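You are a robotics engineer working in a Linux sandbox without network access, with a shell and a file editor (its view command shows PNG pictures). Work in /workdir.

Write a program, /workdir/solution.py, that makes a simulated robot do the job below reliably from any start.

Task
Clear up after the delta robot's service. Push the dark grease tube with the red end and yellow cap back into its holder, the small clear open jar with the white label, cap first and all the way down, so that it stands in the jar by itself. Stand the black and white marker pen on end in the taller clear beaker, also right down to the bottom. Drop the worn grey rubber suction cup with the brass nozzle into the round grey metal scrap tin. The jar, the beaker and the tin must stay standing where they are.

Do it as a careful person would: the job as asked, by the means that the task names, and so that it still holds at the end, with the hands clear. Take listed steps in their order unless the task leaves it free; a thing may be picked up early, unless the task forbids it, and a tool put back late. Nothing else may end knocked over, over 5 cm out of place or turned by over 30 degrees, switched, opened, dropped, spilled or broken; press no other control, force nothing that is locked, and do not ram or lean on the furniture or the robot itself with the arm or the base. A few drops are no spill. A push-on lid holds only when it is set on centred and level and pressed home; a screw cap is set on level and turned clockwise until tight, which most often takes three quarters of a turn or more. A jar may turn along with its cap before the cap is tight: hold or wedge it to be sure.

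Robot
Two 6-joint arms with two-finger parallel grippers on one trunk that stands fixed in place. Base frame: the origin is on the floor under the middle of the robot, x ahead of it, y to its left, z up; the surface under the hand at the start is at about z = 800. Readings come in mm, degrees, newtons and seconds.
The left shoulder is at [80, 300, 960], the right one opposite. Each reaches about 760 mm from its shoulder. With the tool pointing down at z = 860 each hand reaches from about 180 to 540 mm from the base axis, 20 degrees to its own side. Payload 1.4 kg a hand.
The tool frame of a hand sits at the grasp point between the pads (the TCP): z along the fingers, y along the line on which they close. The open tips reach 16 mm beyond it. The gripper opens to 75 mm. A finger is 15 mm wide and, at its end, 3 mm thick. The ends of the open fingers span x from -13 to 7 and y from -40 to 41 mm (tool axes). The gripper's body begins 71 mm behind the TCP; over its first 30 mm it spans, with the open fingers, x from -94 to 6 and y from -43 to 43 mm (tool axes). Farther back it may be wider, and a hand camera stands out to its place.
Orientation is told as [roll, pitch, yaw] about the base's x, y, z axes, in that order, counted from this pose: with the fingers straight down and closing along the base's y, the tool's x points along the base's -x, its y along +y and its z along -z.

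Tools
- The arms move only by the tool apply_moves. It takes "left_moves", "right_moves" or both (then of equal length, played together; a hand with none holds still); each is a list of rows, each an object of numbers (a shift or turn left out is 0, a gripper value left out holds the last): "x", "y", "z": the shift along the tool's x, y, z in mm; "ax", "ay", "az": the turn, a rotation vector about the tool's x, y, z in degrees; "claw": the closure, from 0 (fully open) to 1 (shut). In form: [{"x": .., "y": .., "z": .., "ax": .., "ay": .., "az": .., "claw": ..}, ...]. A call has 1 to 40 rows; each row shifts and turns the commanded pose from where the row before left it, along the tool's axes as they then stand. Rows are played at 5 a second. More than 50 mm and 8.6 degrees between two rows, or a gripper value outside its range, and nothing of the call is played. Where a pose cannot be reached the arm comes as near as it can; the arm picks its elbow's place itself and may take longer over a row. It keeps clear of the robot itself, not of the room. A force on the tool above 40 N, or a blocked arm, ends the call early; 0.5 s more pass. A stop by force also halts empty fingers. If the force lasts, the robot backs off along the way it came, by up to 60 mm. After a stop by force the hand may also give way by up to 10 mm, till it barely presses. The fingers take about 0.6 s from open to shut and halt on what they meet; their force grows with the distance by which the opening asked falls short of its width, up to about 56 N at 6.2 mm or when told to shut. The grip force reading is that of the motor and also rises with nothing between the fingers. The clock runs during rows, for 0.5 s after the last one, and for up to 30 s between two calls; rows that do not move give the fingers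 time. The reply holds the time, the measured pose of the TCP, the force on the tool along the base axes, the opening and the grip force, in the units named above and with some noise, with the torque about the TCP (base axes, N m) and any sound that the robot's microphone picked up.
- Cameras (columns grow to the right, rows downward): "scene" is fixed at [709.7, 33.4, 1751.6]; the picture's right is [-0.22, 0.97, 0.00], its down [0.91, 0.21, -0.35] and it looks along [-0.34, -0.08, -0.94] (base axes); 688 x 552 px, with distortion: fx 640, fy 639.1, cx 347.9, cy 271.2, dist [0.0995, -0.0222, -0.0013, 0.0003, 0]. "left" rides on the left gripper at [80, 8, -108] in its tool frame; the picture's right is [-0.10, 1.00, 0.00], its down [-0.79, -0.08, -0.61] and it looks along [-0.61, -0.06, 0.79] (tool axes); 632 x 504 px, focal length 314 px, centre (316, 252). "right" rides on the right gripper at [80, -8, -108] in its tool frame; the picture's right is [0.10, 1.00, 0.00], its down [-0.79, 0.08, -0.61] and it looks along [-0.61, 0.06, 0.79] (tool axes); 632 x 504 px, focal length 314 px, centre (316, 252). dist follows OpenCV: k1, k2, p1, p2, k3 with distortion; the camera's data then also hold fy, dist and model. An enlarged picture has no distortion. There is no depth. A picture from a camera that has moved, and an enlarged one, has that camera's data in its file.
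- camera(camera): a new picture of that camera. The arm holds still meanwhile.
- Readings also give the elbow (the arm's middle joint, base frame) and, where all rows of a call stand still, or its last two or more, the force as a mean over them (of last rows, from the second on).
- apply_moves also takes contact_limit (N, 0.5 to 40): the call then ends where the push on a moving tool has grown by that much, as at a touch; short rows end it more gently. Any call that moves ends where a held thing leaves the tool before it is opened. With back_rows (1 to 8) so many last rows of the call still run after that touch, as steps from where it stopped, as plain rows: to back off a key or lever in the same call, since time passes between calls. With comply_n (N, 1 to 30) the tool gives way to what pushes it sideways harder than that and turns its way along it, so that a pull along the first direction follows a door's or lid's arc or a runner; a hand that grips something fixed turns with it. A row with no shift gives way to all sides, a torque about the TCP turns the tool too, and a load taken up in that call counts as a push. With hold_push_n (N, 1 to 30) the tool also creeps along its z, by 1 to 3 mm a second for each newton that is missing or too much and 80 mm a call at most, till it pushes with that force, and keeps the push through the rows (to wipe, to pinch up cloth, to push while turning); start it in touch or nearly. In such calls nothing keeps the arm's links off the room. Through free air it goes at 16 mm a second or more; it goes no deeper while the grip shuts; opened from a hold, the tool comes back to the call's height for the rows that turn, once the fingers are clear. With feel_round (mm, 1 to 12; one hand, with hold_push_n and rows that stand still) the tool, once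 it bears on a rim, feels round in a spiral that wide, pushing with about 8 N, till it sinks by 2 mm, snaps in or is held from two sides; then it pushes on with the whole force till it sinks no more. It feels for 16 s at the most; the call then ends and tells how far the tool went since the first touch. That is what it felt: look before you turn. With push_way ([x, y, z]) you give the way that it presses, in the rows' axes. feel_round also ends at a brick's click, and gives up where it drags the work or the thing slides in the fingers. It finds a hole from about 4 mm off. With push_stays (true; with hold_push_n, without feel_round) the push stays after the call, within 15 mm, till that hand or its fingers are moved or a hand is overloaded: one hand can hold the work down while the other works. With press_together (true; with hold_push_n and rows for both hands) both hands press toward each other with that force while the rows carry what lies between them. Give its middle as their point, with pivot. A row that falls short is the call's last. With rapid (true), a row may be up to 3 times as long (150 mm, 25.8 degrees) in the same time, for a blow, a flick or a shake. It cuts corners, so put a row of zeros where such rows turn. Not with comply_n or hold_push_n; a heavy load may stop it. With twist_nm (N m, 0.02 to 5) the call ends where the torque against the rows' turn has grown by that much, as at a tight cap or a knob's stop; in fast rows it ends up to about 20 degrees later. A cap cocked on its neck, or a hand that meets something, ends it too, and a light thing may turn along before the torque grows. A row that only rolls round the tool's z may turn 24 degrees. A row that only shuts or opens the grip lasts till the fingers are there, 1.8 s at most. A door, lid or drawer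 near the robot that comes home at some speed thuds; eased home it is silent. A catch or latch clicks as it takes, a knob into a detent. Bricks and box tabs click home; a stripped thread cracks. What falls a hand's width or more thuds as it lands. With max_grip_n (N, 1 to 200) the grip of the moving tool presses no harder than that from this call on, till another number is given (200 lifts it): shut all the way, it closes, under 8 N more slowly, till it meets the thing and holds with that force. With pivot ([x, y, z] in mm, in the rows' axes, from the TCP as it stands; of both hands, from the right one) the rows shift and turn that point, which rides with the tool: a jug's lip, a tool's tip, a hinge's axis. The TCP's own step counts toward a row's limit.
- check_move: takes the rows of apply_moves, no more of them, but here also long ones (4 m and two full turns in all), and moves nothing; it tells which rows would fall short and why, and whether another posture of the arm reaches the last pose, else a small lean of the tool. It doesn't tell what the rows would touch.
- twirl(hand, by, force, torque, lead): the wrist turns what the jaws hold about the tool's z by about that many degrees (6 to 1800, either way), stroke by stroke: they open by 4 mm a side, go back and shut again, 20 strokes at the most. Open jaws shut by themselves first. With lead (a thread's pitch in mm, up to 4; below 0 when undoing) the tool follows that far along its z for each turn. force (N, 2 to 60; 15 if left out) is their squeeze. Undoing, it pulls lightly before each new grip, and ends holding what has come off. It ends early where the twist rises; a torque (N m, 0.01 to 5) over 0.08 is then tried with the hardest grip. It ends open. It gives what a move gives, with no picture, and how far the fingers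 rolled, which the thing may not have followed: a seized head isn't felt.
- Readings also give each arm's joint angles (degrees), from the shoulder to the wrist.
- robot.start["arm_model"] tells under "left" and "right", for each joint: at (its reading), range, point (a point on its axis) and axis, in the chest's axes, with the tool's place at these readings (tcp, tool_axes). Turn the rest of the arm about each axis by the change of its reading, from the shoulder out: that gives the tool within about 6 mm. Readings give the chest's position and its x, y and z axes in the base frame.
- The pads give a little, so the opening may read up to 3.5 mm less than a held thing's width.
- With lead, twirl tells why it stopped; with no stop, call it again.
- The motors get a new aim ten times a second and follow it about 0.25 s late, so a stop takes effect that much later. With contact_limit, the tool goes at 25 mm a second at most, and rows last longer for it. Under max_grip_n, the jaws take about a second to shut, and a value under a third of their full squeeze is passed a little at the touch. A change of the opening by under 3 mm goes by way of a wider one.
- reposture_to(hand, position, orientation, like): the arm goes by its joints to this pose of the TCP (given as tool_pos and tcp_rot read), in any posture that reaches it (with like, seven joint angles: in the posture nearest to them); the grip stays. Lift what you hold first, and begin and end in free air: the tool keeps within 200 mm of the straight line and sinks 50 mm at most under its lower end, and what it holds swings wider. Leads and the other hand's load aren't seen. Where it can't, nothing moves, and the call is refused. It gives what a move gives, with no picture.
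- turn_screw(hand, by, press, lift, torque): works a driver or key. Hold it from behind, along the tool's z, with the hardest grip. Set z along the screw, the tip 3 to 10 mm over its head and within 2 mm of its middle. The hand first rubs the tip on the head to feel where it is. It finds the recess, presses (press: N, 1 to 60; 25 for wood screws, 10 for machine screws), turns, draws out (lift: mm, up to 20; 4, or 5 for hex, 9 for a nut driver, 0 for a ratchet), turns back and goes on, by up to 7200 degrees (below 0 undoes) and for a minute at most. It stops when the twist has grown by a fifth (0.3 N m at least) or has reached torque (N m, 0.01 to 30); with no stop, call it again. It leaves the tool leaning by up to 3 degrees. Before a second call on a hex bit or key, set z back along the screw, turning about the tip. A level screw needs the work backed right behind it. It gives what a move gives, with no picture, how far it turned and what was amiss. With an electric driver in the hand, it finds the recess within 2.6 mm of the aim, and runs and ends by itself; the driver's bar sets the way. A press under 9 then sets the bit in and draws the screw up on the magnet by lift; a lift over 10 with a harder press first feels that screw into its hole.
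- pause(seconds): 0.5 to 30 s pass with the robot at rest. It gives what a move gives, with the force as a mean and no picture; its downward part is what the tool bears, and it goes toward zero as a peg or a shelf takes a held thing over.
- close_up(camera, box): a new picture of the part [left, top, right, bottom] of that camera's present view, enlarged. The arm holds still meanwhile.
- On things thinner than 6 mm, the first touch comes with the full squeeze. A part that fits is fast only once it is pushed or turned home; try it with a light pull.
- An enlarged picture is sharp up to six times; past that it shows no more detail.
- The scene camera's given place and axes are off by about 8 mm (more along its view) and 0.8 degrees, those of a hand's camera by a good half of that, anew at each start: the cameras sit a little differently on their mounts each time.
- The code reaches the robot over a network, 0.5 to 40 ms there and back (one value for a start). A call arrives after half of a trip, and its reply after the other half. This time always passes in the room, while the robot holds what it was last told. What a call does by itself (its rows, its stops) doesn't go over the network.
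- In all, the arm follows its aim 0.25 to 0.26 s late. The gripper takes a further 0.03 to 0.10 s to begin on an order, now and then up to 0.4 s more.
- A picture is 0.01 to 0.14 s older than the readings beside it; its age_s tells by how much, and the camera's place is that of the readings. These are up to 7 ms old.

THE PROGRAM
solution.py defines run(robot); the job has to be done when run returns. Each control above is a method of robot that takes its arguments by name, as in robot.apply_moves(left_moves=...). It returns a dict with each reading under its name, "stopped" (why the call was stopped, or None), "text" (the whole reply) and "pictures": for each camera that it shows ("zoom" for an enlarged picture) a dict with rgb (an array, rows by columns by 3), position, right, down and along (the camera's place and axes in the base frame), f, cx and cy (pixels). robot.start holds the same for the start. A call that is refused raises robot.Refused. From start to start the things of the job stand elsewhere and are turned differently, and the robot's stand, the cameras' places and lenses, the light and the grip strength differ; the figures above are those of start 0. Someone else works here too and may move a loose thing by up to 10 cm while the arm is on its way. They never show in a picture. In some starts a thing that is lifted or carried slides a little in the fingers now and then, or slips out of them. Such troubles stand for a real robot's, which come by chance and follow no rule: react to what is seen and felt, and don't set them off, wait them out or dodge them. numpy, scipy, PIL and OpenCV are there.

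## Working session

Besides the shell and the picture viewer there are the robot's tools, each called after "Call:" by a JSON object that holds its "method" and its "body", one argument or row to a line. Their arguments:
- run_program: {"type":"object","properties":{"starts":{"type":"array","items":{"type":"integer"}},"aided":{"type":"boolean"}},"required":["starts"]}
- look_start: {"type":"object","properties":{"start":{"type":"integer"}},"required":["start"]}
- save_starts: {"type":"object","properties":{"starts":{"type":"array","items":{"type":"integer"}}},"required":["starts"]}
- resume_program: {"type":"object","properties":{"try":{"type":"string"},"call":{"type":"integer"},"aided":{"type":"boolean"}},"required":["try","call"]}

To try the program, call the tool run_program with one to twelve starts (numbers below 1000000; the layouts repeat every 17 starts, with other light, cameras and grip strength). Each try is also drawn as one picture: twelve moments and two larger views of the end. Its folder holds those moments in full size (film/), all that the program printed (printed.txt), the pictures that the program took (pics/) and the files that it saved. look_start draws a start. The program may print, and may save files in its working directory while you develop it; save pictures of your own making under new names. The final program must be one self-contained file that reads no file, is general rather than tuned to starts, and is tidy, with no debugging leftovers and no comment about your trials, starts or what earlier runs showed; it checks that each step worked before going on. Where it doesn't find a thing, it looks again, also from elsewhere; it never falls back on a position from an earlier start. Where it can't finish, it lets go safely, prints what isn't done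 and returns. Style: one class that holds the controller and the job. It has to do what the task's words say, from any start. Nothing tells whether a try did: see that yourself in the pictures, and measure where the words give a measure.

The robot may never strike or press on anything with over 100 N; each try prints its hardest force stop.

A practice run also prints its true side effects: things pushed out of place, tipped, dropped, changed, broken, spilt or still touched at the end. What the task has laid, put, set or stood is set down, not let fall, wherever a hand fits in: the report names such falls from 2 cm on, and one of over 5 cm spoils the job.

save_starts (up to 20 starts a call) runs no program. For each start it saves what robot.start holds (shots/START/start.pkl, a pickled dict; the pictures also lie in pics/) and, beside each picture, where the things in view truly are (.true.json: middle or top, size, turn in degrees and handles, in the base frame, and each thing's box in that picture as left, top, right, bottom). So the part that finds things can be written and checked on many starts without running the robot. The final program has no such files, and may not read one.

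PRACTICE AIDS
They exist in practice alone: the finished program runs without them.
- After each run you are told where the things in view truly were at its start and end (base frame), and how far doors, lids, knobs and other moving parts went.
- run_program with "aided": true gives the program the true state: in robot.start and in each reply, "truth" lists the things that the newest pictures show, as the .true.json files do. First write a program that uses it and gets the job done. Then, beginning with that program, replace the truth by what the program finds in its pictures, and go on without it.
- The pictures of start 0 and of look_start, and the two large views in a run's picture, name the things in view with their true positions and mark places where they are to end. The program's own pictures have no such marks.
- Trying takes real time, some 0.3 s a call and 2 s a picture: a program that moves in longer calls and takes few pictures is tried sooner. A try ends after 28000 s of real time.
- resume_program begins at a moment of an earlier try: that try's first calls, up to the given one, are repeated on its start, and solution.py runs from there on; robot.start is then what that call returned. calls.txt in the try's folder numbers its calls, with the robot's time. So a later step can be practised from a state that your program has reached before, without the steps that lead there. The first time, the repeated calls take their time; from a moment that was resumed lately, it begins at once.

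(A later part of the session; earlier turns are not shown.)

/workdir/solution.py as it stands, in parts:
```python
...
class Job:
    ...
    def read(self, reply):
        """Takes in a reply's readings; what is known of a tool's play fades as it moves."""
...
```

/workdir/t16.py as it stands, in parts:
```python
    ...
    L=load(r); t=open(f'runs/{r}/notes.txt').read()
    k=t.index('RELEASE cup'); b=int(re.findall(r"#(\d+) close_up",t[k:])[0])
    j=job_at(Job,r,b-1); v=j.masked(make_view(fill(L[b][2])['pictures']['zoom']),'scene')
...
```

Call:
{"method": "run_program", "body": {
  "starts": [233,1032,248,220,245,209,18,43],
  "aided": true
}}

```text
start 233: the program ran to its end; ended at 185 s after 149 calls; force stops 0; side effects: none; picture: runs/023_start233/film.png
truly, at the start (base frame, mm): grease tube middle [420.0, 200.0, 875.0], turned -90.0 degrees; nut jar middle [480.0, 70.0, 834.0], turned -90.0 degrees; worn suction cup middle [549.0, -162.0, 823.0], turned -152.0 degrees; scrap tin middle [697.0, -98.0, 830.0], turned 7.0 degrees; marker pen middle [370.0, -70.0, 809.0], turned -90.0 degrees; water beaker middle [527.0, -23.0, 850.0], turned 8.0 degrees; down key middle [538.0, -292.0, 867.0], slid to -0.0 (shut 0.0, open 4.0); out key middle [530.0, -385.0, 867.0], slid to -0.0 (shut 0.0, open 4.0); jog-left key middle [574.0, -342.0, 867.0], slid to -0.0 (shut 0.0, open 4.0); red reject tray middle [590.0, 350.0, 815.0], turned -93.0 degrees; up key middle [608.0, -292.0, 867.0], slid to -0.0 (shut 0.0, open 4.0); jog-right key middle [574.0, -428.0, 867.0], slid to -0.0 (shut 0.0, open 4.0); home key middle [538.0, -480.0, 867.0], slid to -0.0 (shut 0.0, open 4.0); in key middle [616.0, -385.0, 867.0], slid to -0.0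 (shut 0.0, open 4.0); sample tile middle [590.0, 185.0, 809.0], turned -89.0 degrees; blue tile tray middle [590.0, 185.0, 815.0], turned -88.0 degrees
truly, at the end (base frame, mm): grease tube middle [484.0, 69.0, 879.0], turned -30.0 degrees; nut jar middle [480.0, 70.0, 834.0], turned -90.0 degrees; worn suction cup middle [712.0, -92.0, 836.0], turned -136.0 degrees; scrap tin middle [697.0, -98.0, 830.0], turned 7.0 degrees; marker pen middle [525.0, -22.0, 871.0], turned 30.0 degrees; water beaker middle [527.0, -23.0, 850.0], turned 7.0 degrees; down key middle [538.0, -292.0, 867.0], slid to -0.0 (shut 0.0, open 4.0); out key middle [530.0, -385.0, 867.0], slid to -0.0 (shut 0.0, open 4.0); spray bottle trigger middle [514.0, 516.0, 1025.0], turned to -0.0 degrees (shut 0.0, open 20.0); jog-left key middle [574.0, -342.0, 867.0], slid to -0.0 (shut 0.0, open 4.0); home key middle [538.0, -480.0, 867.0], slid to -0.0 (shut 0.0, open 4.0); jog-right key middle [574.0, -428.0, 867.0], slid to -0.0 (shut 0.0, open 4.0); up key middle [608.0, -292.0, 867.0], slid to -0.0 (shut 0.0, open 4.0); spray bottle middle [550.0, 510.0, 935.0], turned -10.0 degrees; red reject tray middle [590.0, 350.0, 815.0], turned -93.0 degrees; sample tile middle [590.0, 185.0, 809.0], turned -89.0 degrees
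truly, parts that move: down key slides from 0 (shut) to 4 (open) mm: -0 at the start, -0 to -0 on the way, -0 at the end; out key slides from 0 (shut) to 4 (open) mm: -0 at the start, -0 to -0 on the way, -0 at the end; jog-left key slides from 0 (shut) to 4 (open) mm: -0 at the start, -0 to -0 on the way, -0 at the end; up key slides from 0 (shut) to 4 (open) mm: -0 at the start, -0 to -0 on the way, -0 at the end; jog-right key slides from 0 (shut) to 4 (open) mm: -0 at the start, -0 to -0 on the way, -0 at the end; home key slides from 0 (shut) to 4 (open) mm: -0 at the start, -0 to -0 on the way, -0 at the end; in key slides from 0 (shut) to 4 (open) mm: -0 at the start, -0 to -0 on the way, -0 at the end; spray bottle trigger turns from 0 (shut) to 20 (open) degrees: -0 at the start, -0 to -0 on the way, -0 at the end
calls 150 cpu 45

start 1032: the program ran to its end; ended at 200 s after 154 calls; force stops 0; side effects: none; picture: runs/023_start1032/film.png
truly, at the start (base frame, mm): grease tube middle [420.0, 200.0, 875.0], turned -90.0 degrees; nut jar middle [480.0, 70.0, 834.0], turned -90.0 degrees; worn suction cup middle [549.0, -162.0, 823.0], turned -152.0 degrees; scrap tin middle [697.0, -98.0, 830.0], turned 7.0 degrees; marker pen middle [370.0, -70.0, 809.0], turned -90.0 degrees; water beaker middle [527.0, -23.0, 850.0], turned 8.0 degrees; down key middle [538.0, -292.0, 867.0], slid to -0.0 (shut 0.0, open 4.0); out key middle [530.0, -385.0, 867.0], slid to -0.0 (shut 0.0, open 4.0); jog-left key middle [574.0, -342.0, 867.0], slid to -0.0 (shut 0.0, open 4.0); up key middle [608.0, -292.0, 867.0], slid to -0.0 (shut 0.0, open 4.0); red reject tray middle [590.0, 350.0, 815.0], turned -93.0 degrees; jog-right key middle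 [574.0, -428.0, 867.0], slid to -0.0 (shut 0.0, open 4.0); home key middle [538.0, -480.0, 867.0], slid to -0.0 (shut 0.0, open 4.0); sample tile middle [590.0, 185.0, 809.0], turned -89.0 degrees; blue tile tray middle [590.0, 185.0, 815.0], turned -88.0 degrees; in key middle [616.0, -385.0, 867.0], slid to -0.0 (shut 0.0, open 4.0)
truly, at the end (base frame, mm): grease tube middle [483.0, 68.0, 879.0], turned -30.0 degrees; nut jar middle [480.0, 70.0, 834.0], turned -90.0 degrees; worn suction cup middle [709.0, -100.0, 838.0], turned -155.0 degrees; scrap tin middle [697.0, -98.0, 830.0], turned 7.0 degrees; marker pen middle [528.0, -22.0, 871.0], turned 35.0 degrees; water beaker middle [527.0, -23.0, 850.0], turned 8.0 degrees; down key middle [538.0, -292.0, 867.0], slid to -0.0 (shut 0.0, open 4.0); out key middle [530.0, -385.0, 867.0], slid to -0.0 (shut 0.0, open 4.0); spray bottle trigger middle [514.0, 516.0, 1025.0], turned to -0.0 degrees (shut 0.0, open 20.0); jog-left key middle [574.0, -342.0, 867.0], slid to -0.0 (shut 0.0, open 4.0); home key middle [538.0, -480.0, 867.0], slid to -0.0 (shut 0.0, open 4.0); jog-right key middle [574.0, -428.0, 867.0], slid to -0.0 (shut 0.0, open 4.0); up key middle [608.0, -292.0, 867.0], slid to -0.0 (shut 0.0, open 4.0); spray bottle middle [550.0, 510.0, 935.0], turned -10.0 degrees; red reject tray middle [590.0, 350.0, 815.0], turned -93.0 degrees; in key middle [616.0, -385.0, 867.0], slid to -0.0 (shut 0.0, open 4.0)
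truly, parts that move: down key slides from 0 (shut) to 4 (open) mm: -0 at the start, -0 to -0 on the way, -0 at the end; out key slides from 0 (shut) to 4 (open) mm: -0 at the start, -0 to -0 on the way, -0 at the end; jog-left key slides from 0 (shut) to 4 (open) mm: -0 at the start, -0 to -0 on the way, -0 at the end; up key slides from 0 (shut) to 4 (open) mm: -0 at the start, -0 to -0 on the way, -0 at the end; jog-right key slides from 0 (shut) to 4 (open) mm: -0 at the start, -0 to -0 on the way, -0 at the end; home key slides from 0 (shut) to 4 (open) mm: -0 at the start, -0 to -0 on the way, -0 at the end; in key slides from 0 (shut) to 4 (open) mm: -0 at the start, -0 to -0 on the way, -0 at the end; turn key slides from 0 (shut) to 4 (open) mm: -0 at the start, -0 to -0 on the way, -0 at the end
105 TROUBLE the cup is no longer where it was
calls 155 cpu 51

start 248: the program ran to its end; ended at 181 s after 138 calls; force stops 0; side effects: none; picture: runs/023_start248/film.png
truly, at the start (base frame, mm): grease tube middle [420.0, 200.0, 875.0], turned -90.0 degrees; nut jar middle [480.0, 70.0, 834.0], turned -90.0 degrees; worn suction cup middle [531.0, -172.0, 823.0], turned 27.0 degrees; scrap tin middle [708.0, -92.0, 830.0], turned -41.0 degrees; marker pen middle [370.0, -70.0, 809.0], turned -90.0 degrees; water beaker middle [509.0, -33.0, 850.0], turned -69.0 degrees; down key middle [538.0, -292.0, 867.0], slid to -0.0 (shut 0.0, open 4.0); jog-left key middle [574.0, -342.0, 867.0], slid to -0.0 (shut 0.0, open 4.0); up key middle [608.0, -292.0, 867.0], slid to -0.0 (shut 0.0, open 4.0); red reject tray middle [590.0, 350.0, 815.0], turned -93.0 degrees; jog-right key middle [574.0, -428.0, 867.0], slid to -0.0 (shut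 0.0, open 4.0); home key middle [538.0, -480.0, 867.0], slid to -0.0 (shut 0.0, open 4.0); in key middle [616.0, -385.0, 867.0], slid to -0.0 (shut 0.0, open 4.0); sample tile middle [590.0, 185.0, 809.0], turned -89.0 degrees; blue tile tray middle [590.0, 185.0, 815.0], turned -88.0 degrees; spray bottle middle [550.0, 510.0, 935.0], turned -10.0 degrees
truly, at the end (base frame, mm): grease tube middle [481.0, 70.0, 879.0], turned -30.0 degrees; nut jar middle [480.0, 70.0, 834.0], turned -90.0 degrees; worn suction cup middle [722.0, -92.0, 838.0], turned 39.0 degrees; scrap tin middle [709.0, -92.0, 830.0], turned -42.0 degrees; marker pen middle [513.0, -34.0, 871.0], turned 32.0 degrees; water beaker middle [509.0, -33.0, 850.0], turned -69.0 degrees; down key middle [538.0, -292.0, 867.0], slid to -0.0 (shut 0.0, open 4.0); out key middle [530.0, -385.0, 867.0], slid to -0.0 (shut 0.0, open 4.0); spray bottle trigger middle [514.0, 516.0, 1025.0], turned to -0.0 degrees (shut 0.0, open 20.0); jog-left key middle [574.0, -342.0, 867.0], slid to -0.0 (shut 0.0, open 4.0); home key middle [538.0, -480.0, 867.0], slid to -0.0 (shut 0.0, open 4.0); jog-right key middle [574.0, -428.0, 867.0], slid to -0.0 (shut 0.0, open 4.0); up key middle [608.0, -292.0, 867.0], slid to -0.0 (shut 0.0, open 4.0); spray bottle middle [550.0, 510.0, 935.0], turned -10.0 degrees; in key middle [616.0, -385.0, 867.0], slid to -0.0 (shut 0.0, open 4.0); red reject tray middle [590.0, 350.0, 815.0], turned -93.0 degrees
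truly, parts that move: down key slides from 0 (shut) to 4 (open) mm: -0 at the start, -0 to -0 on the way, -0 at the end; jog-left key slides from 0 (shut) to 4 (open) mm: -0 at the start, -0 to -0 on the way, -0 at the end; up key slides from 0 (shut) to 4 (open) mm: -0 at the start, -0 to -0 on the way, -0 at the end; jog-right key slides from 0 (shut) to 4 (open) mm: -0 at the start, -0 to -0 on the way, -0 at the end; home key slides from 0 (shut) to 4 (open) mm: -0 at the start, -0 to -0 on the way, -0 at the end; in key slides from 0 (shut) to 4 (open) mm: -0 at the start, -0 to -0 on the way, -0 at the end; turn key slides from 0 (shut) to 4 (open) mm: -0 at the start, -0 to -0 on the way, -0 at the end; cycle stop key slides from 0 (shut) to 4 (open) mm: -0 at the start, -0 to -0 on the way, -0 at the end
calls 139 cpu 49

start 220: the program ran to its end; ended at 212 s after 154 calls; force stops 0; side effects: none; picture: runs/023_start220/film.png
truly, at the start (base frame, mm): grease tube middle [420.0, 200.0, 875.0], turned -90.0 degrees; nut jar middle [480.0, 70.0, 834.0], turned -90.0 degrees; worn suction cup middle [515.0, -201.0, 823.0], turned 109.0 degrees; scrap tin middle [713.0, -83.0, 830.0], turned 61.0 degrees; marker pen middle [370.0, -70.0, 809.0], turned -90.0 degrees; water beaker middle [519.0, -67.0, 850.0], turned 26.0 degrees; down key middle [538.0, -292.0, 867.0], slid to -0.0 (shut 0.0, open 4.0); up key middle [608.0, -292.0, 867.0], slid to -0.0 (shut 0.0, open 4.0); red reject tray middle [590.0, 350.0, 815.0], turned -93.0 degrees; jog-right key middle [574.0, -428.0, 867.0], slid to -0.0 (shut 0.0, open 4.0); home key middle [538.0, -480.0, 867.0], slid to -0.0 (shut 0.0, open 4.0); in key middle [616.0, -385.0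, 867.0], slid to -0.0 (shut 0.0, open 4.0); sample tile middle [590.0, 185.0, 809.0], turned -89.0 degrees; blue tile tray middle [590.0, 185.0, 815.0], turned -88.0 degrees; spray bottle middle [550.0, 510.0, 935.0], turned -10.0 degrees; turn key middle [602.0, -480.0, 867.0], slid to -0.0 (shut 0.0, open 4.0)
truly, at the end (base frame, mm): grease tube middle [484.0, 68.0, 879.0], turned -30.0 degrees; nut jar middle [480.0, 70.0, 834.0], turned -90.0 degrees; worn suction cup middle [701.0, -94.0, 828.0], turned 41.0 degrees; scrap tin middle [713.0, -83.0, 830.0], turned 61.0 degrees; marker pen middle [521.0, -66.0, 871.0], turned -167.0 degrees; water beaker middle [519.0, -67.0, 850.0], turned 26.0 degrees; down key middle [538.0, -292.0, 867.0], slid to -0.0 (shut 0.0, open 4.0); out key middle [530.0, -385.0, 867.0], slid to -0.0 (shut 0.0, open 4.0); spray bottle trigger middle [514.0, 516.0, 1025.0], turned to -0.0 degrees (shut 0.0, open 20.0); jog-left key middle [574.0, -342.0, 867.0], slid to -0.0 (shut 0.0, open 4.0); home key middle [538.0, -480.0, 867.0], slid to -0.0 (shut 0.0, open 4.0); jog-right key middle [574.0, -428.0, 867.0], slid to -0.0 (shut 0.0, open 4.0); up key middle [608.0, -292.0, 867.0], slid to -0.0 (shut 0.0, open 4.0); spray bottle middle [550.0, 510.0, 935.0], turned -10.0 degrees; in key middle [616.0, -385.0, 867.0], slid to -0.0 (shut 0.0, open 4.0); red reject tray middle [590.0, 350.0, 815.0], turned -93.0 degrees
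truly, parts that move: down key slides from 0 (shut) to 4 (open) mm: -0 at the start, -0 to -0 on the way, -0 at the end; up key slides from 0 (shut) to 4 (open) mm: -0 at the start, -0 to -0 on the way, -0 at the end; jog-right key slides from 0 (shut) to 4 (open) mm: -0 at the start, -0 to -0 on the way, -0 at the end; home key slides from 0 (shut) to 4 (open) mm: -0 at the start, -0 to -0 on the way, -0 at the end; in key slides from 0 (shut) to 4 (open) mm: -0 at the start, -0 to -0 on the way, -0 at the end; turn key slides from 0 (shut) to 4 (open) mm: -0 at the start, -0 to -0 on the way, -0 at the end; cycle stop key slides from 0 (shut) to 4 (open) mm: -0 at the start, -0 to -0 on the way, -0 at the end; start key slides from 0 (shut) to 4 (open) mm: -0 at the start, -0 to -0 on the way, -0 at the end
58 TROUBLE the pen is no longer where it was
calls 155 cpu 48

start 245: the program ran to its end; ended at 197 s after 145 calls; force stops 0; side effects: none; picture: runs/023_start245/film.png
truly, at the start (base frame, mm): grease tube middle [420.0, 250.0, 875.0], turned -90.0 degrees; nut jar middle [480.0, 120.0, 834.0], turned -90.0 degrees; worn suction cup middle [519.0, -153.0, 823.0], turned 87.0 degrees; scrap tin middle [592.0, 58.0, 830.0], turned 105.0 degrees; marker pen middle [370.0, -20.0, 809.0], turned -90.0 degrees; water beaker middle [609.0, -103.0, 850.0], turned 22.0 degrees; out key middle [530.0, -335.0, 867.0], slid to -0.0 (shut 0.0, open 4.0); down key middle [538.0, -242.0, 867.0], slid to -0.0 (shut 0.0, open 4.0); jog-left key middle [574.0, -292.0, 867.0], slid to -0.0 (shut 0.0, open 4.0); home key middle [538.0, -430.0, 867.0], slid to -0.0 (shut 0.0, open 4.0); jog-right key middle [574.0, -378.0, 867.0], slid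 to -0.0 (shut 0.0, open 4.0); up key middle [608.0, -242.0, 867.0], slid to -0.0 (shut 0.0, open 4.0); in key middle [616.0, -335.0, 867.0], slid to -0.0 (shut 0.0, open 4.0); cycle stop key middle [538.0, -485.0, 867.0], slid to -0.0 (shut 0.0, open 4.0); turn key middle [602.0, -430.0, 867.0], slid to -0.0 (shut 0.0, open 4.0); start key middle [602.0, -485.0, 867.0], slid to -0.0 (shut 0.0, open 4.0)
truly, at the end (base frame, mm): grease tube middle [483.0, 120.0, 879.0], turned -20.0 degrees; nut jar middle [480.0, 120.0, 834.0], turned -90.0 degrees; worn suction cup middle [600.0, 61.0, 838.0], turned 170.0 degrees; scrap tin middle [592.0, 58.0, 830.0], turned 105.0 degrees; marker pen middle [614.0, -101.0, 871.0], turned 22.0 degrees; water beaker middle [609.0, -103.0, 850.0], turned 22.0 degrees; out key middle [530.0, -335.0, 867.0], slid to -0.0 (shut 0.0, open 4.0); down key middle [538.0, -242.0, 867.0], slid to -0.0 (shut 0.0, open 4.0); jog-left key middle [574.0, -292.0, 867.0], slid to -0.0 (shut 0.0, open 4.0); home key middle [538.0, -430.0, 867.0], slid to -0.0 (shut 0.0, open 4.0); jog-right key middle [574.0, -378.0, 867.0], slid to -0.0 (shut 0.0, open 4.0); cycle stop key middle [538.0, -485.0, 867.0], slid to -0.0 (shut 0.0, open 4.0); up key middle [608.0, -242.0, 867.0], slid to -0.0 (shut 0.0, open 4.0); spray bottle trigger middle [514.0, 566.0, 1025.0], turned to -0.0 degrees (shut 0.0, open 20.0); in key middle [616.0, -335.0, 867.0], slid to -0.0 (shut 0.0, open 4.0); sample tile middle [590.0, 235.0, 809.0], turned -89.0 degrees
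truly, parts that move: out key slides from 0 (shut) to 4 (open) mm: -0 at the start, -0 to -0 on the way, -0 at the end; down key slides from 0 (shut) to 4 (open) mm: -0 at the start, -0 to -0 on the way, -0 at the end; jog-left key slides from 0 (shut) to 4 (open) mm: -0 at the start, -0 to -0 on the way, -0 at the end; home key slides from 0 (shut) to 4 (open) mm: -0 at the start, -0 to -0 on the way, -0 at the end; jog-right key slides from 0 (shut) to 4 (open) mm: -0 at the start, -0 to -0 on the way, -0 at the end; up key slides from 0 (shut) to 4 (open) mm: -0 at the start, -0 to -0 on the way, -0 at the end; in key slides from 0 (shut) to 4 (open) mm: -0 at the start, -0 to -0 on the way, -0 at the end; cycle stop key slides from 0 (shut) to 4 (open) mm: -0 at the start, -0 to -0 on the way, -0 at the end
calls 146 cpu 49

start 209: the program ran to its end; ended at 249 s after 164 calls; force stops 0; side effects: none; picture: runs/023_start209/film.png
truly, at the start (base frame, mm): grease tube middle [420.0, 200.0, 875.0], turned -90.0 degrees; nut jar middle [480.0, 70.0, 834.0], turned -90.0 degrees; worn suction cup middle [568.0, -163.0, 823.0], turned -99.0 degrees; scrap tin middle [728.0, -80.0, 830.0], turned 142.0 degrees; marker pen middle [370.0, -70.0, 809.0], turned -90.0 degrees; water beaker middle [595.0, -22.0, 850.0], turned -52.0 degrees; down key middle [538.0, -292.0, 867.0], slid to -0.0 (shut 0.0, open 4.0); out key middle [530.0, -385.0, 867.0], slid to -0.0 (shut 0.0, open 4.0); jog-left key middle [574.0, -342.0, 867.0], slid to -0.0 (shut 0.0, open 4.0); red reject tray middle [590.0, 350.0, 815.0], turned -93.0 degrees; up key middle [608.0, -292.0, 867.0], slid to -0.0 (shut 0.0, open 4.0); jog-right key middle [574.0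, -428.0, 867.0], slid to -0.0 (shut 0.0, open 4.0); home key middle [538.0, -480.0, 867.0], slid to -0.0 (shut 0.0, open 4.0); in key middle [616.0, -385.0, 867.0], slid to -0.0 (shut 0.0, open 4.0); sample tile middle [590.0, 185.0, 809.0], turned -89.0 degrees; blue tile tray middle [590.0, 185.0, 815.0], turned -88.0 degrees
truly, at the end (base frame, mm): grease tube middle [481.0, 68.0, 879.0], turned -31.0 degrees; nut jar middle [480.0, 70.0, 834.0], turned -90.0 degrees; worn suction cup middle [740.0, -77.0, 838.0], turned -91.0 degrees; scrap tin middle [728.0, -80.0, 830.0], turned 141.0 degrees; marker pen middle [597.0, -24.0, 871.0], turned 165.0 degrees; water beaker middle [594.0, -23.0, 850.0], turned -55.0 degrees; down key middle [538.0, -292.0, 867.0], slid to -0.0 (shut 0.0, open 4.0); out key middle [530.0, -385.0, 867.0], slid to -0.0 (shut 0.0, open 4.0); spray bottle trigger middle [514.0, 516.0, 1025.0], turned to -0.0 degrees (shut 0.0, open 20.0); jog-left key middle [574.0, -342.0, 867.0], slid to -0.0 (shut 0.0, open 4.0); home key middle [538.0, -480.0, 867.0], slid to -0.0 (shut 0.0, open 4.0); up key middle [608.0, -292.0, 867.0], slid to -0.0 (shut 0.0, open 4.0); jog-right key middle [574.0, -428.0, 867.0], slid to -0.0 (shut 0.0, open 4.0); spray bottle middle [550.0, 510.0, 935.0], turned -10.0 degrees; red reject tray middle [590.0, 350.0, 815.0], turned -93.0 degrees; in key middle [616.0, -385.0, 867.0], slid to -0.0 (shut 0.0, open 4.0)
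truly, parts that move: down key slides from 0 (shut) to 4 (open) mm: -0 at the start, -0 to -0 on the way, -0 at the end; out key slides from 0 (shut) to 4 (open) mm: -0 at the start, -0 to -0 on the way, -0 at the end; jog-left key slides from 0 (shut) to 4 (open) mm: -0 at the start, -0 to -0 on the way, -0 at the end; up key slides from 0 (shut) to 4 (open) mm: -0 at the start, -0 to -0 on the way, -0 at the end; jog-right key slides from 0 (shut) to 4 (open) mm: -0 at the start, -0 to -0 on the way, -0 at the end; home key slides from 0 (shut) to 4 (open) mm: -0 at the start, -0 to -0 on the way, -0 at the end; in key slides from 0 (shut) to 4 (open) mm: -0 at the start, -0 to -0 on the way, -0 at the end; turn key slides from 0 (shut) to 4 (open) mm: -0 at the start, -0 to -0 on the way, -0 at the end
29 SLIDE tube [ 7.9 -0.1 19.1  0.  -0.1 -0.3] err [-5.2 -0.7  0.9] tilt 2/2
63 TROUBLE the pen is no longer where it was
85 TROUBLE the right arm did not get where it should: stopped in row 14 (right hand): the held thing left the tool; the c
calls 165 cpu 77

start 18: the program ran to its end; ended at 198 s after 151 calls; force stops 0; side effects: none; picture: runs/023_start18/film.png
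truly, at the start (base frame, mm): grease tube middle [420.0, 200.0, 875.0], turned -90.0 degrees; nut jar middle [480.0, 70.0, 834.0], turned -90.0 degrees; worn suction cup middle [473.0, -233.0, 823.0], turned 51.0 degrees; scrap tin middle [719.0, -103.0, 830.0], turned -131.0 degrees; marker pen middle [370.0, -70.0, 809.0], turned -90.0 degrees; water beaker middle [569.0, -111.0, 850.0], turned -166.0 degrees; down key middle [538.0, -292.0, 867.0], slid to -0.0 (shut 0.0, open 4.0); out key middle [530.0, -385.0, 867.0], slid to -0.0 (shut 0.0, open 4.0); jog-left key middle [574.0, -342.0, 867.0], slid to -0.0 (shut 0.0, open 4.0); up key middle [608.0, -292.0, 867.0], slid to -0.0 (shut 0.0, open 4.0); red reject tray middle [590.0, 350.0, 815.0], turned -93.0 degrees; jog-right key middle [574.0, -428.0, 867.0], slid to -0.0 (shut 0.0, open 4.0); home key middle [538.0, -480.0, 867.0], slid to -0.0 (shut 0.0, open 4.0); in key middle [616.0, -385.0, 867.0], slid to -0.0 (shut 0.0, open 4.0); sample tile middle [590.0, 185.0, 809.0], turned -89.0 degrees; blue tile tray middle [590.0, 185.0, 815.0], turned -88.0 degrees
truly, at the end (base frame, mm): grease tube middle [483.0, 68.0, 879.0], turned -30.0 degrees; nut jar middle [480.0, 70.0, 834.0], turned -90.0 degrees; worn suction cup middle [729.0, -92.0, 836.0], turned 125.0 degrees; scrap tin middle [719.0, -103.0, 830.0], turned -131.0 degrees; marker pen middle [569.0, -112.0, 871.0], turned 20.0 degrees; water beaker middle [569.0, -111.0, 850.0], turned -166.0 degrees; down key middle [538.0, -292.0, 867.0], slid to -0.0 (shut 0.0, open 4.0); out key middle [530.0, -385.0, 867.0], slid to -0.0 (shut 0.0, open 4.0); spray bottle trigger middle [514.0, 516.0, 1025.0], turned to -0.0 degrees (shut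 0.0, open 20.0); jog-left key middle [574.0, -342.0, 867.0], slid to -0.0 (shut 0.0, open 4.0); home key middle [538.0, -480.0, 867.0], slid to -0.0 (shut 0.0, open 4.0); jog-right key middle [574.0, -428.0, 867.0], slid to -0.0 (shut 0.0, open 4.0); up key middle [608.0, -292.0, 867.0], slid to -0.0 (shut 0.0, open 4.0); spray bottle middle [550.0, 510.0, 935.0], turned -10.0 degrees; red reject tray middle [590.0, 350.0, 815.0], turned -93.0 degrees; in key middle [616.0, -385.0, 867.0], slid to -0.0 (shut 0.0, open 4.0)
truly, parts that move: down key slides from 0 (shut) to 4 (open) mm: -0 at the start, -0 to -0 on the way, -0 at the end; out key slides from 0 (shut) to 4 (open) mm: -0 at the start, -0 to -0 on the way, -0 at the end; jog-left key slides from 0 (shut) to 4 (open) mm: -0 at the start, -0 to -0 on the way, -0 at the end; up key slides from 0 (shut) to 4 (open) mm: -0 at the start, -0 to -0 on the way, -0 at the end; jog-right key slides from 0 (shut) to 4 (open) mm: -0 at the start, -0 to -0 on the way, -0 at the end; home key slides from 0 (shut) to 4 (open) mm: -0 at the start, -0 to -0 on the way, -0 at the end; in key slides from 0 (shut) to 4 (open) mm: -0 at the start, -0 to -0 on the way, -0 at the end; turn key slides from 0 (shut) to 4 (open) mm: -0 at the start, -0 to -0 on the way, -0 at the end
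calls 152 cpu 50

start 43: the program ran to its end; ended at 188 s after 146 calls; force stops 0; side effects: none; picture: runs/023_start43/film.png
truly, at the start (base frame, mm): grease tube middle [420.0, 200.0, 875.0], turned -90.0 degrees; nut jar middle [480.0, 70.0, 834.0], turned -90.0 degrees; worn suction cup middle [508.0, -186.0, 823.0], turned -127.0 degrees; scrap tin middle [663.0, -55.0, 830.0], turned -60.0 degrees; marker pen middle [370.0, -70.0, 809.0], turned -90.0 degrees; water beaker middle [515.0, -52.0, 850.0], turned -81.0 degrees; down key middle [538.0, -292.0, 867.0], slid to -0.0 (shut 0.0, open 4.0); out key middle [530.0, -385.0, 867.0], slid to -0.0 (shut 0.0, open 4.0); jog-left key middle [574.0, -342.0, 867.0], slid to -0.0 (shut 0.0, open 4.0); red reject tray middle [590.0, 350.0, 815.0], turned -93.0 degrees; up key middle [608.0, -292.0, 867.0], slid to -0.0 (shut 0.0, open 4.0); jog-right key middle [574.0, -428.0, 867.0], slid to -0.0 (shut 0.0, open 4.0); home key middle [538.0, -480.0, 867.0], slid to -0.0 (shut 0.0, open 4.0); sample tile middle [590.0, 185.0, 809.0], turned -89.0 degrees; blue tile tray middle [590.0, 185.0, 815.0], turned -88.0 degrees; in key middle [616.0, -385.0, 867.0], slid to -0.0 (shut 0.0, open 4.0)
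truly, at the end (base frame, mm): grease tube middle [484.0, 70.0, 879.0], turned -29.0 degrees; nut jar middle [480.0, 70.0, 834.0], turned -90.0 degrees; worn suction cup middle [672.0, -46.0, 838.0], turned -63.0 degrees; scrap tin middle [663.0, -55.0, 830.0], turned -60.0 degrees; marker pen middle [512.0, -53.0, 871.0], turned 35.0 degrees; water beaker middle [515.0, -52.0, 850.0], turned -81.0 degrees; down key middle [538.0, -292.0, 867.0], slid to -0.0 (shut 0.0, open 4.0); out key middle [530.0, -385.0, 867.0], slid to -0.0 (shut 0.0, open 4.0); spray bottle trigger middle [514.0, 516.0, 1025.0], turned to -0.0 degrees (shut 0.0, open 20.0); jog-left key middle [574.0, -342.0, 867.0], slid to -0.0 (shut 0.0, open 4.0); home key middle [538.0, -480.0, 867.0], slid to -0.0 (shut 0.0, open 4.0); jog-right key middle [574.0, -428.0, 867.0], slid to -0.0 (shut 0.0, open 4.0); up key middle [608.0, -292.0, 867.0], slid to -0.0 (shut 0.0, open 4.0); spray bottle middle [550.0, 510.0, 935.0], turned -10.0 degrees; red reject tray middle [590.0, 350.0, 815.0], turned -93.0 degrees; in key middle [616.0, -385.0, 867.0], slid to -0.0 (shut 0.0, open 4.0)
truly, parts that move: down key slides from 0 (shut) to 4 (open) mm: -0 at the start, -0 to -0 on the way, -0 at the end; out key slides from 0 (shut) to 4 (open) mm: -0 at the start, -0 to -0 on the way, -0 at the end; jog-left key slides from 0 (shut) to 4 (open) mm: -0 at the start, -0 to -0 on the way, -0 at the end; up key slides from 0 (shut) to 4 (open) mm: -0 at the start, -0 to -0 on the way, -0 at the end; jog-right key slides from 0 (shut) to 4 (open) mm: -0 at the start, -0 to -0 on the way, -0 at the end; home key slides from 0 (shut) to 4 (open) mm: -0 at the start, -0 to -0 on the way, -0 at the end; in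 key slides from 0 (shut) to 4 (open) mm: -0 at the start, -0 to -0 on the way, -0 at the end; turn key slides from 0 (shut) to 4 (open) mm: -0 at the start, -0 to -0 on the way, -0 at the end
calls 147 cpu 45
```

```bash
cd /workdir && for d in runs/020_*; do echo "${d#runs/020_} $(grep -o 'confirm [a-z]* [A-Za-z]* [0-9.]*' $d/notes.txt | sed 's/confirm //;s/ True//' | tr '\n' ';') | $(grep 'RELEASE cup' $d/notes.txt | sed 's/RELEASE cup //;s/truth.*holder//') | tin min $(grep -o 'check scene [a-z]* tin [0-9.]*' $d/notes.txt | awk '{print $5,$3}' | sort | head -1)"; done
```

```text
*  |  | tin min grep: runs/020_*/notes.txt: No such file or directory
grep: runs/020_*/notes.txt: No such file or directory
grep: runs/020_*/notes.txt: No such file or directory
```

```bash
cd /workdir && cat build.sh && ./build.sh final && wc solution.py && awk 'length>120' solution.py | head && python3 -m pyflakes solution.py 2>&1 | head; python3 -c "import ast;ast.parse(open('solution.py').read())"; grep -n "open(\|truth\|pickle\|imwrite\|save" solution.py | head
```

```text
#!/bin/bash
cd /workdir; cat src/p1.py src/p2.py src/p3.py src/p4.py src/p5.py > solution.py
[ "$1" = final ] || cat devtail.py >> solution.py
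python3 -c "import ast;ast.parse(open('/workdir/solution.py').read())"
 1553 10231 80109 solution.py
python3.13: No module named pyflakes
```

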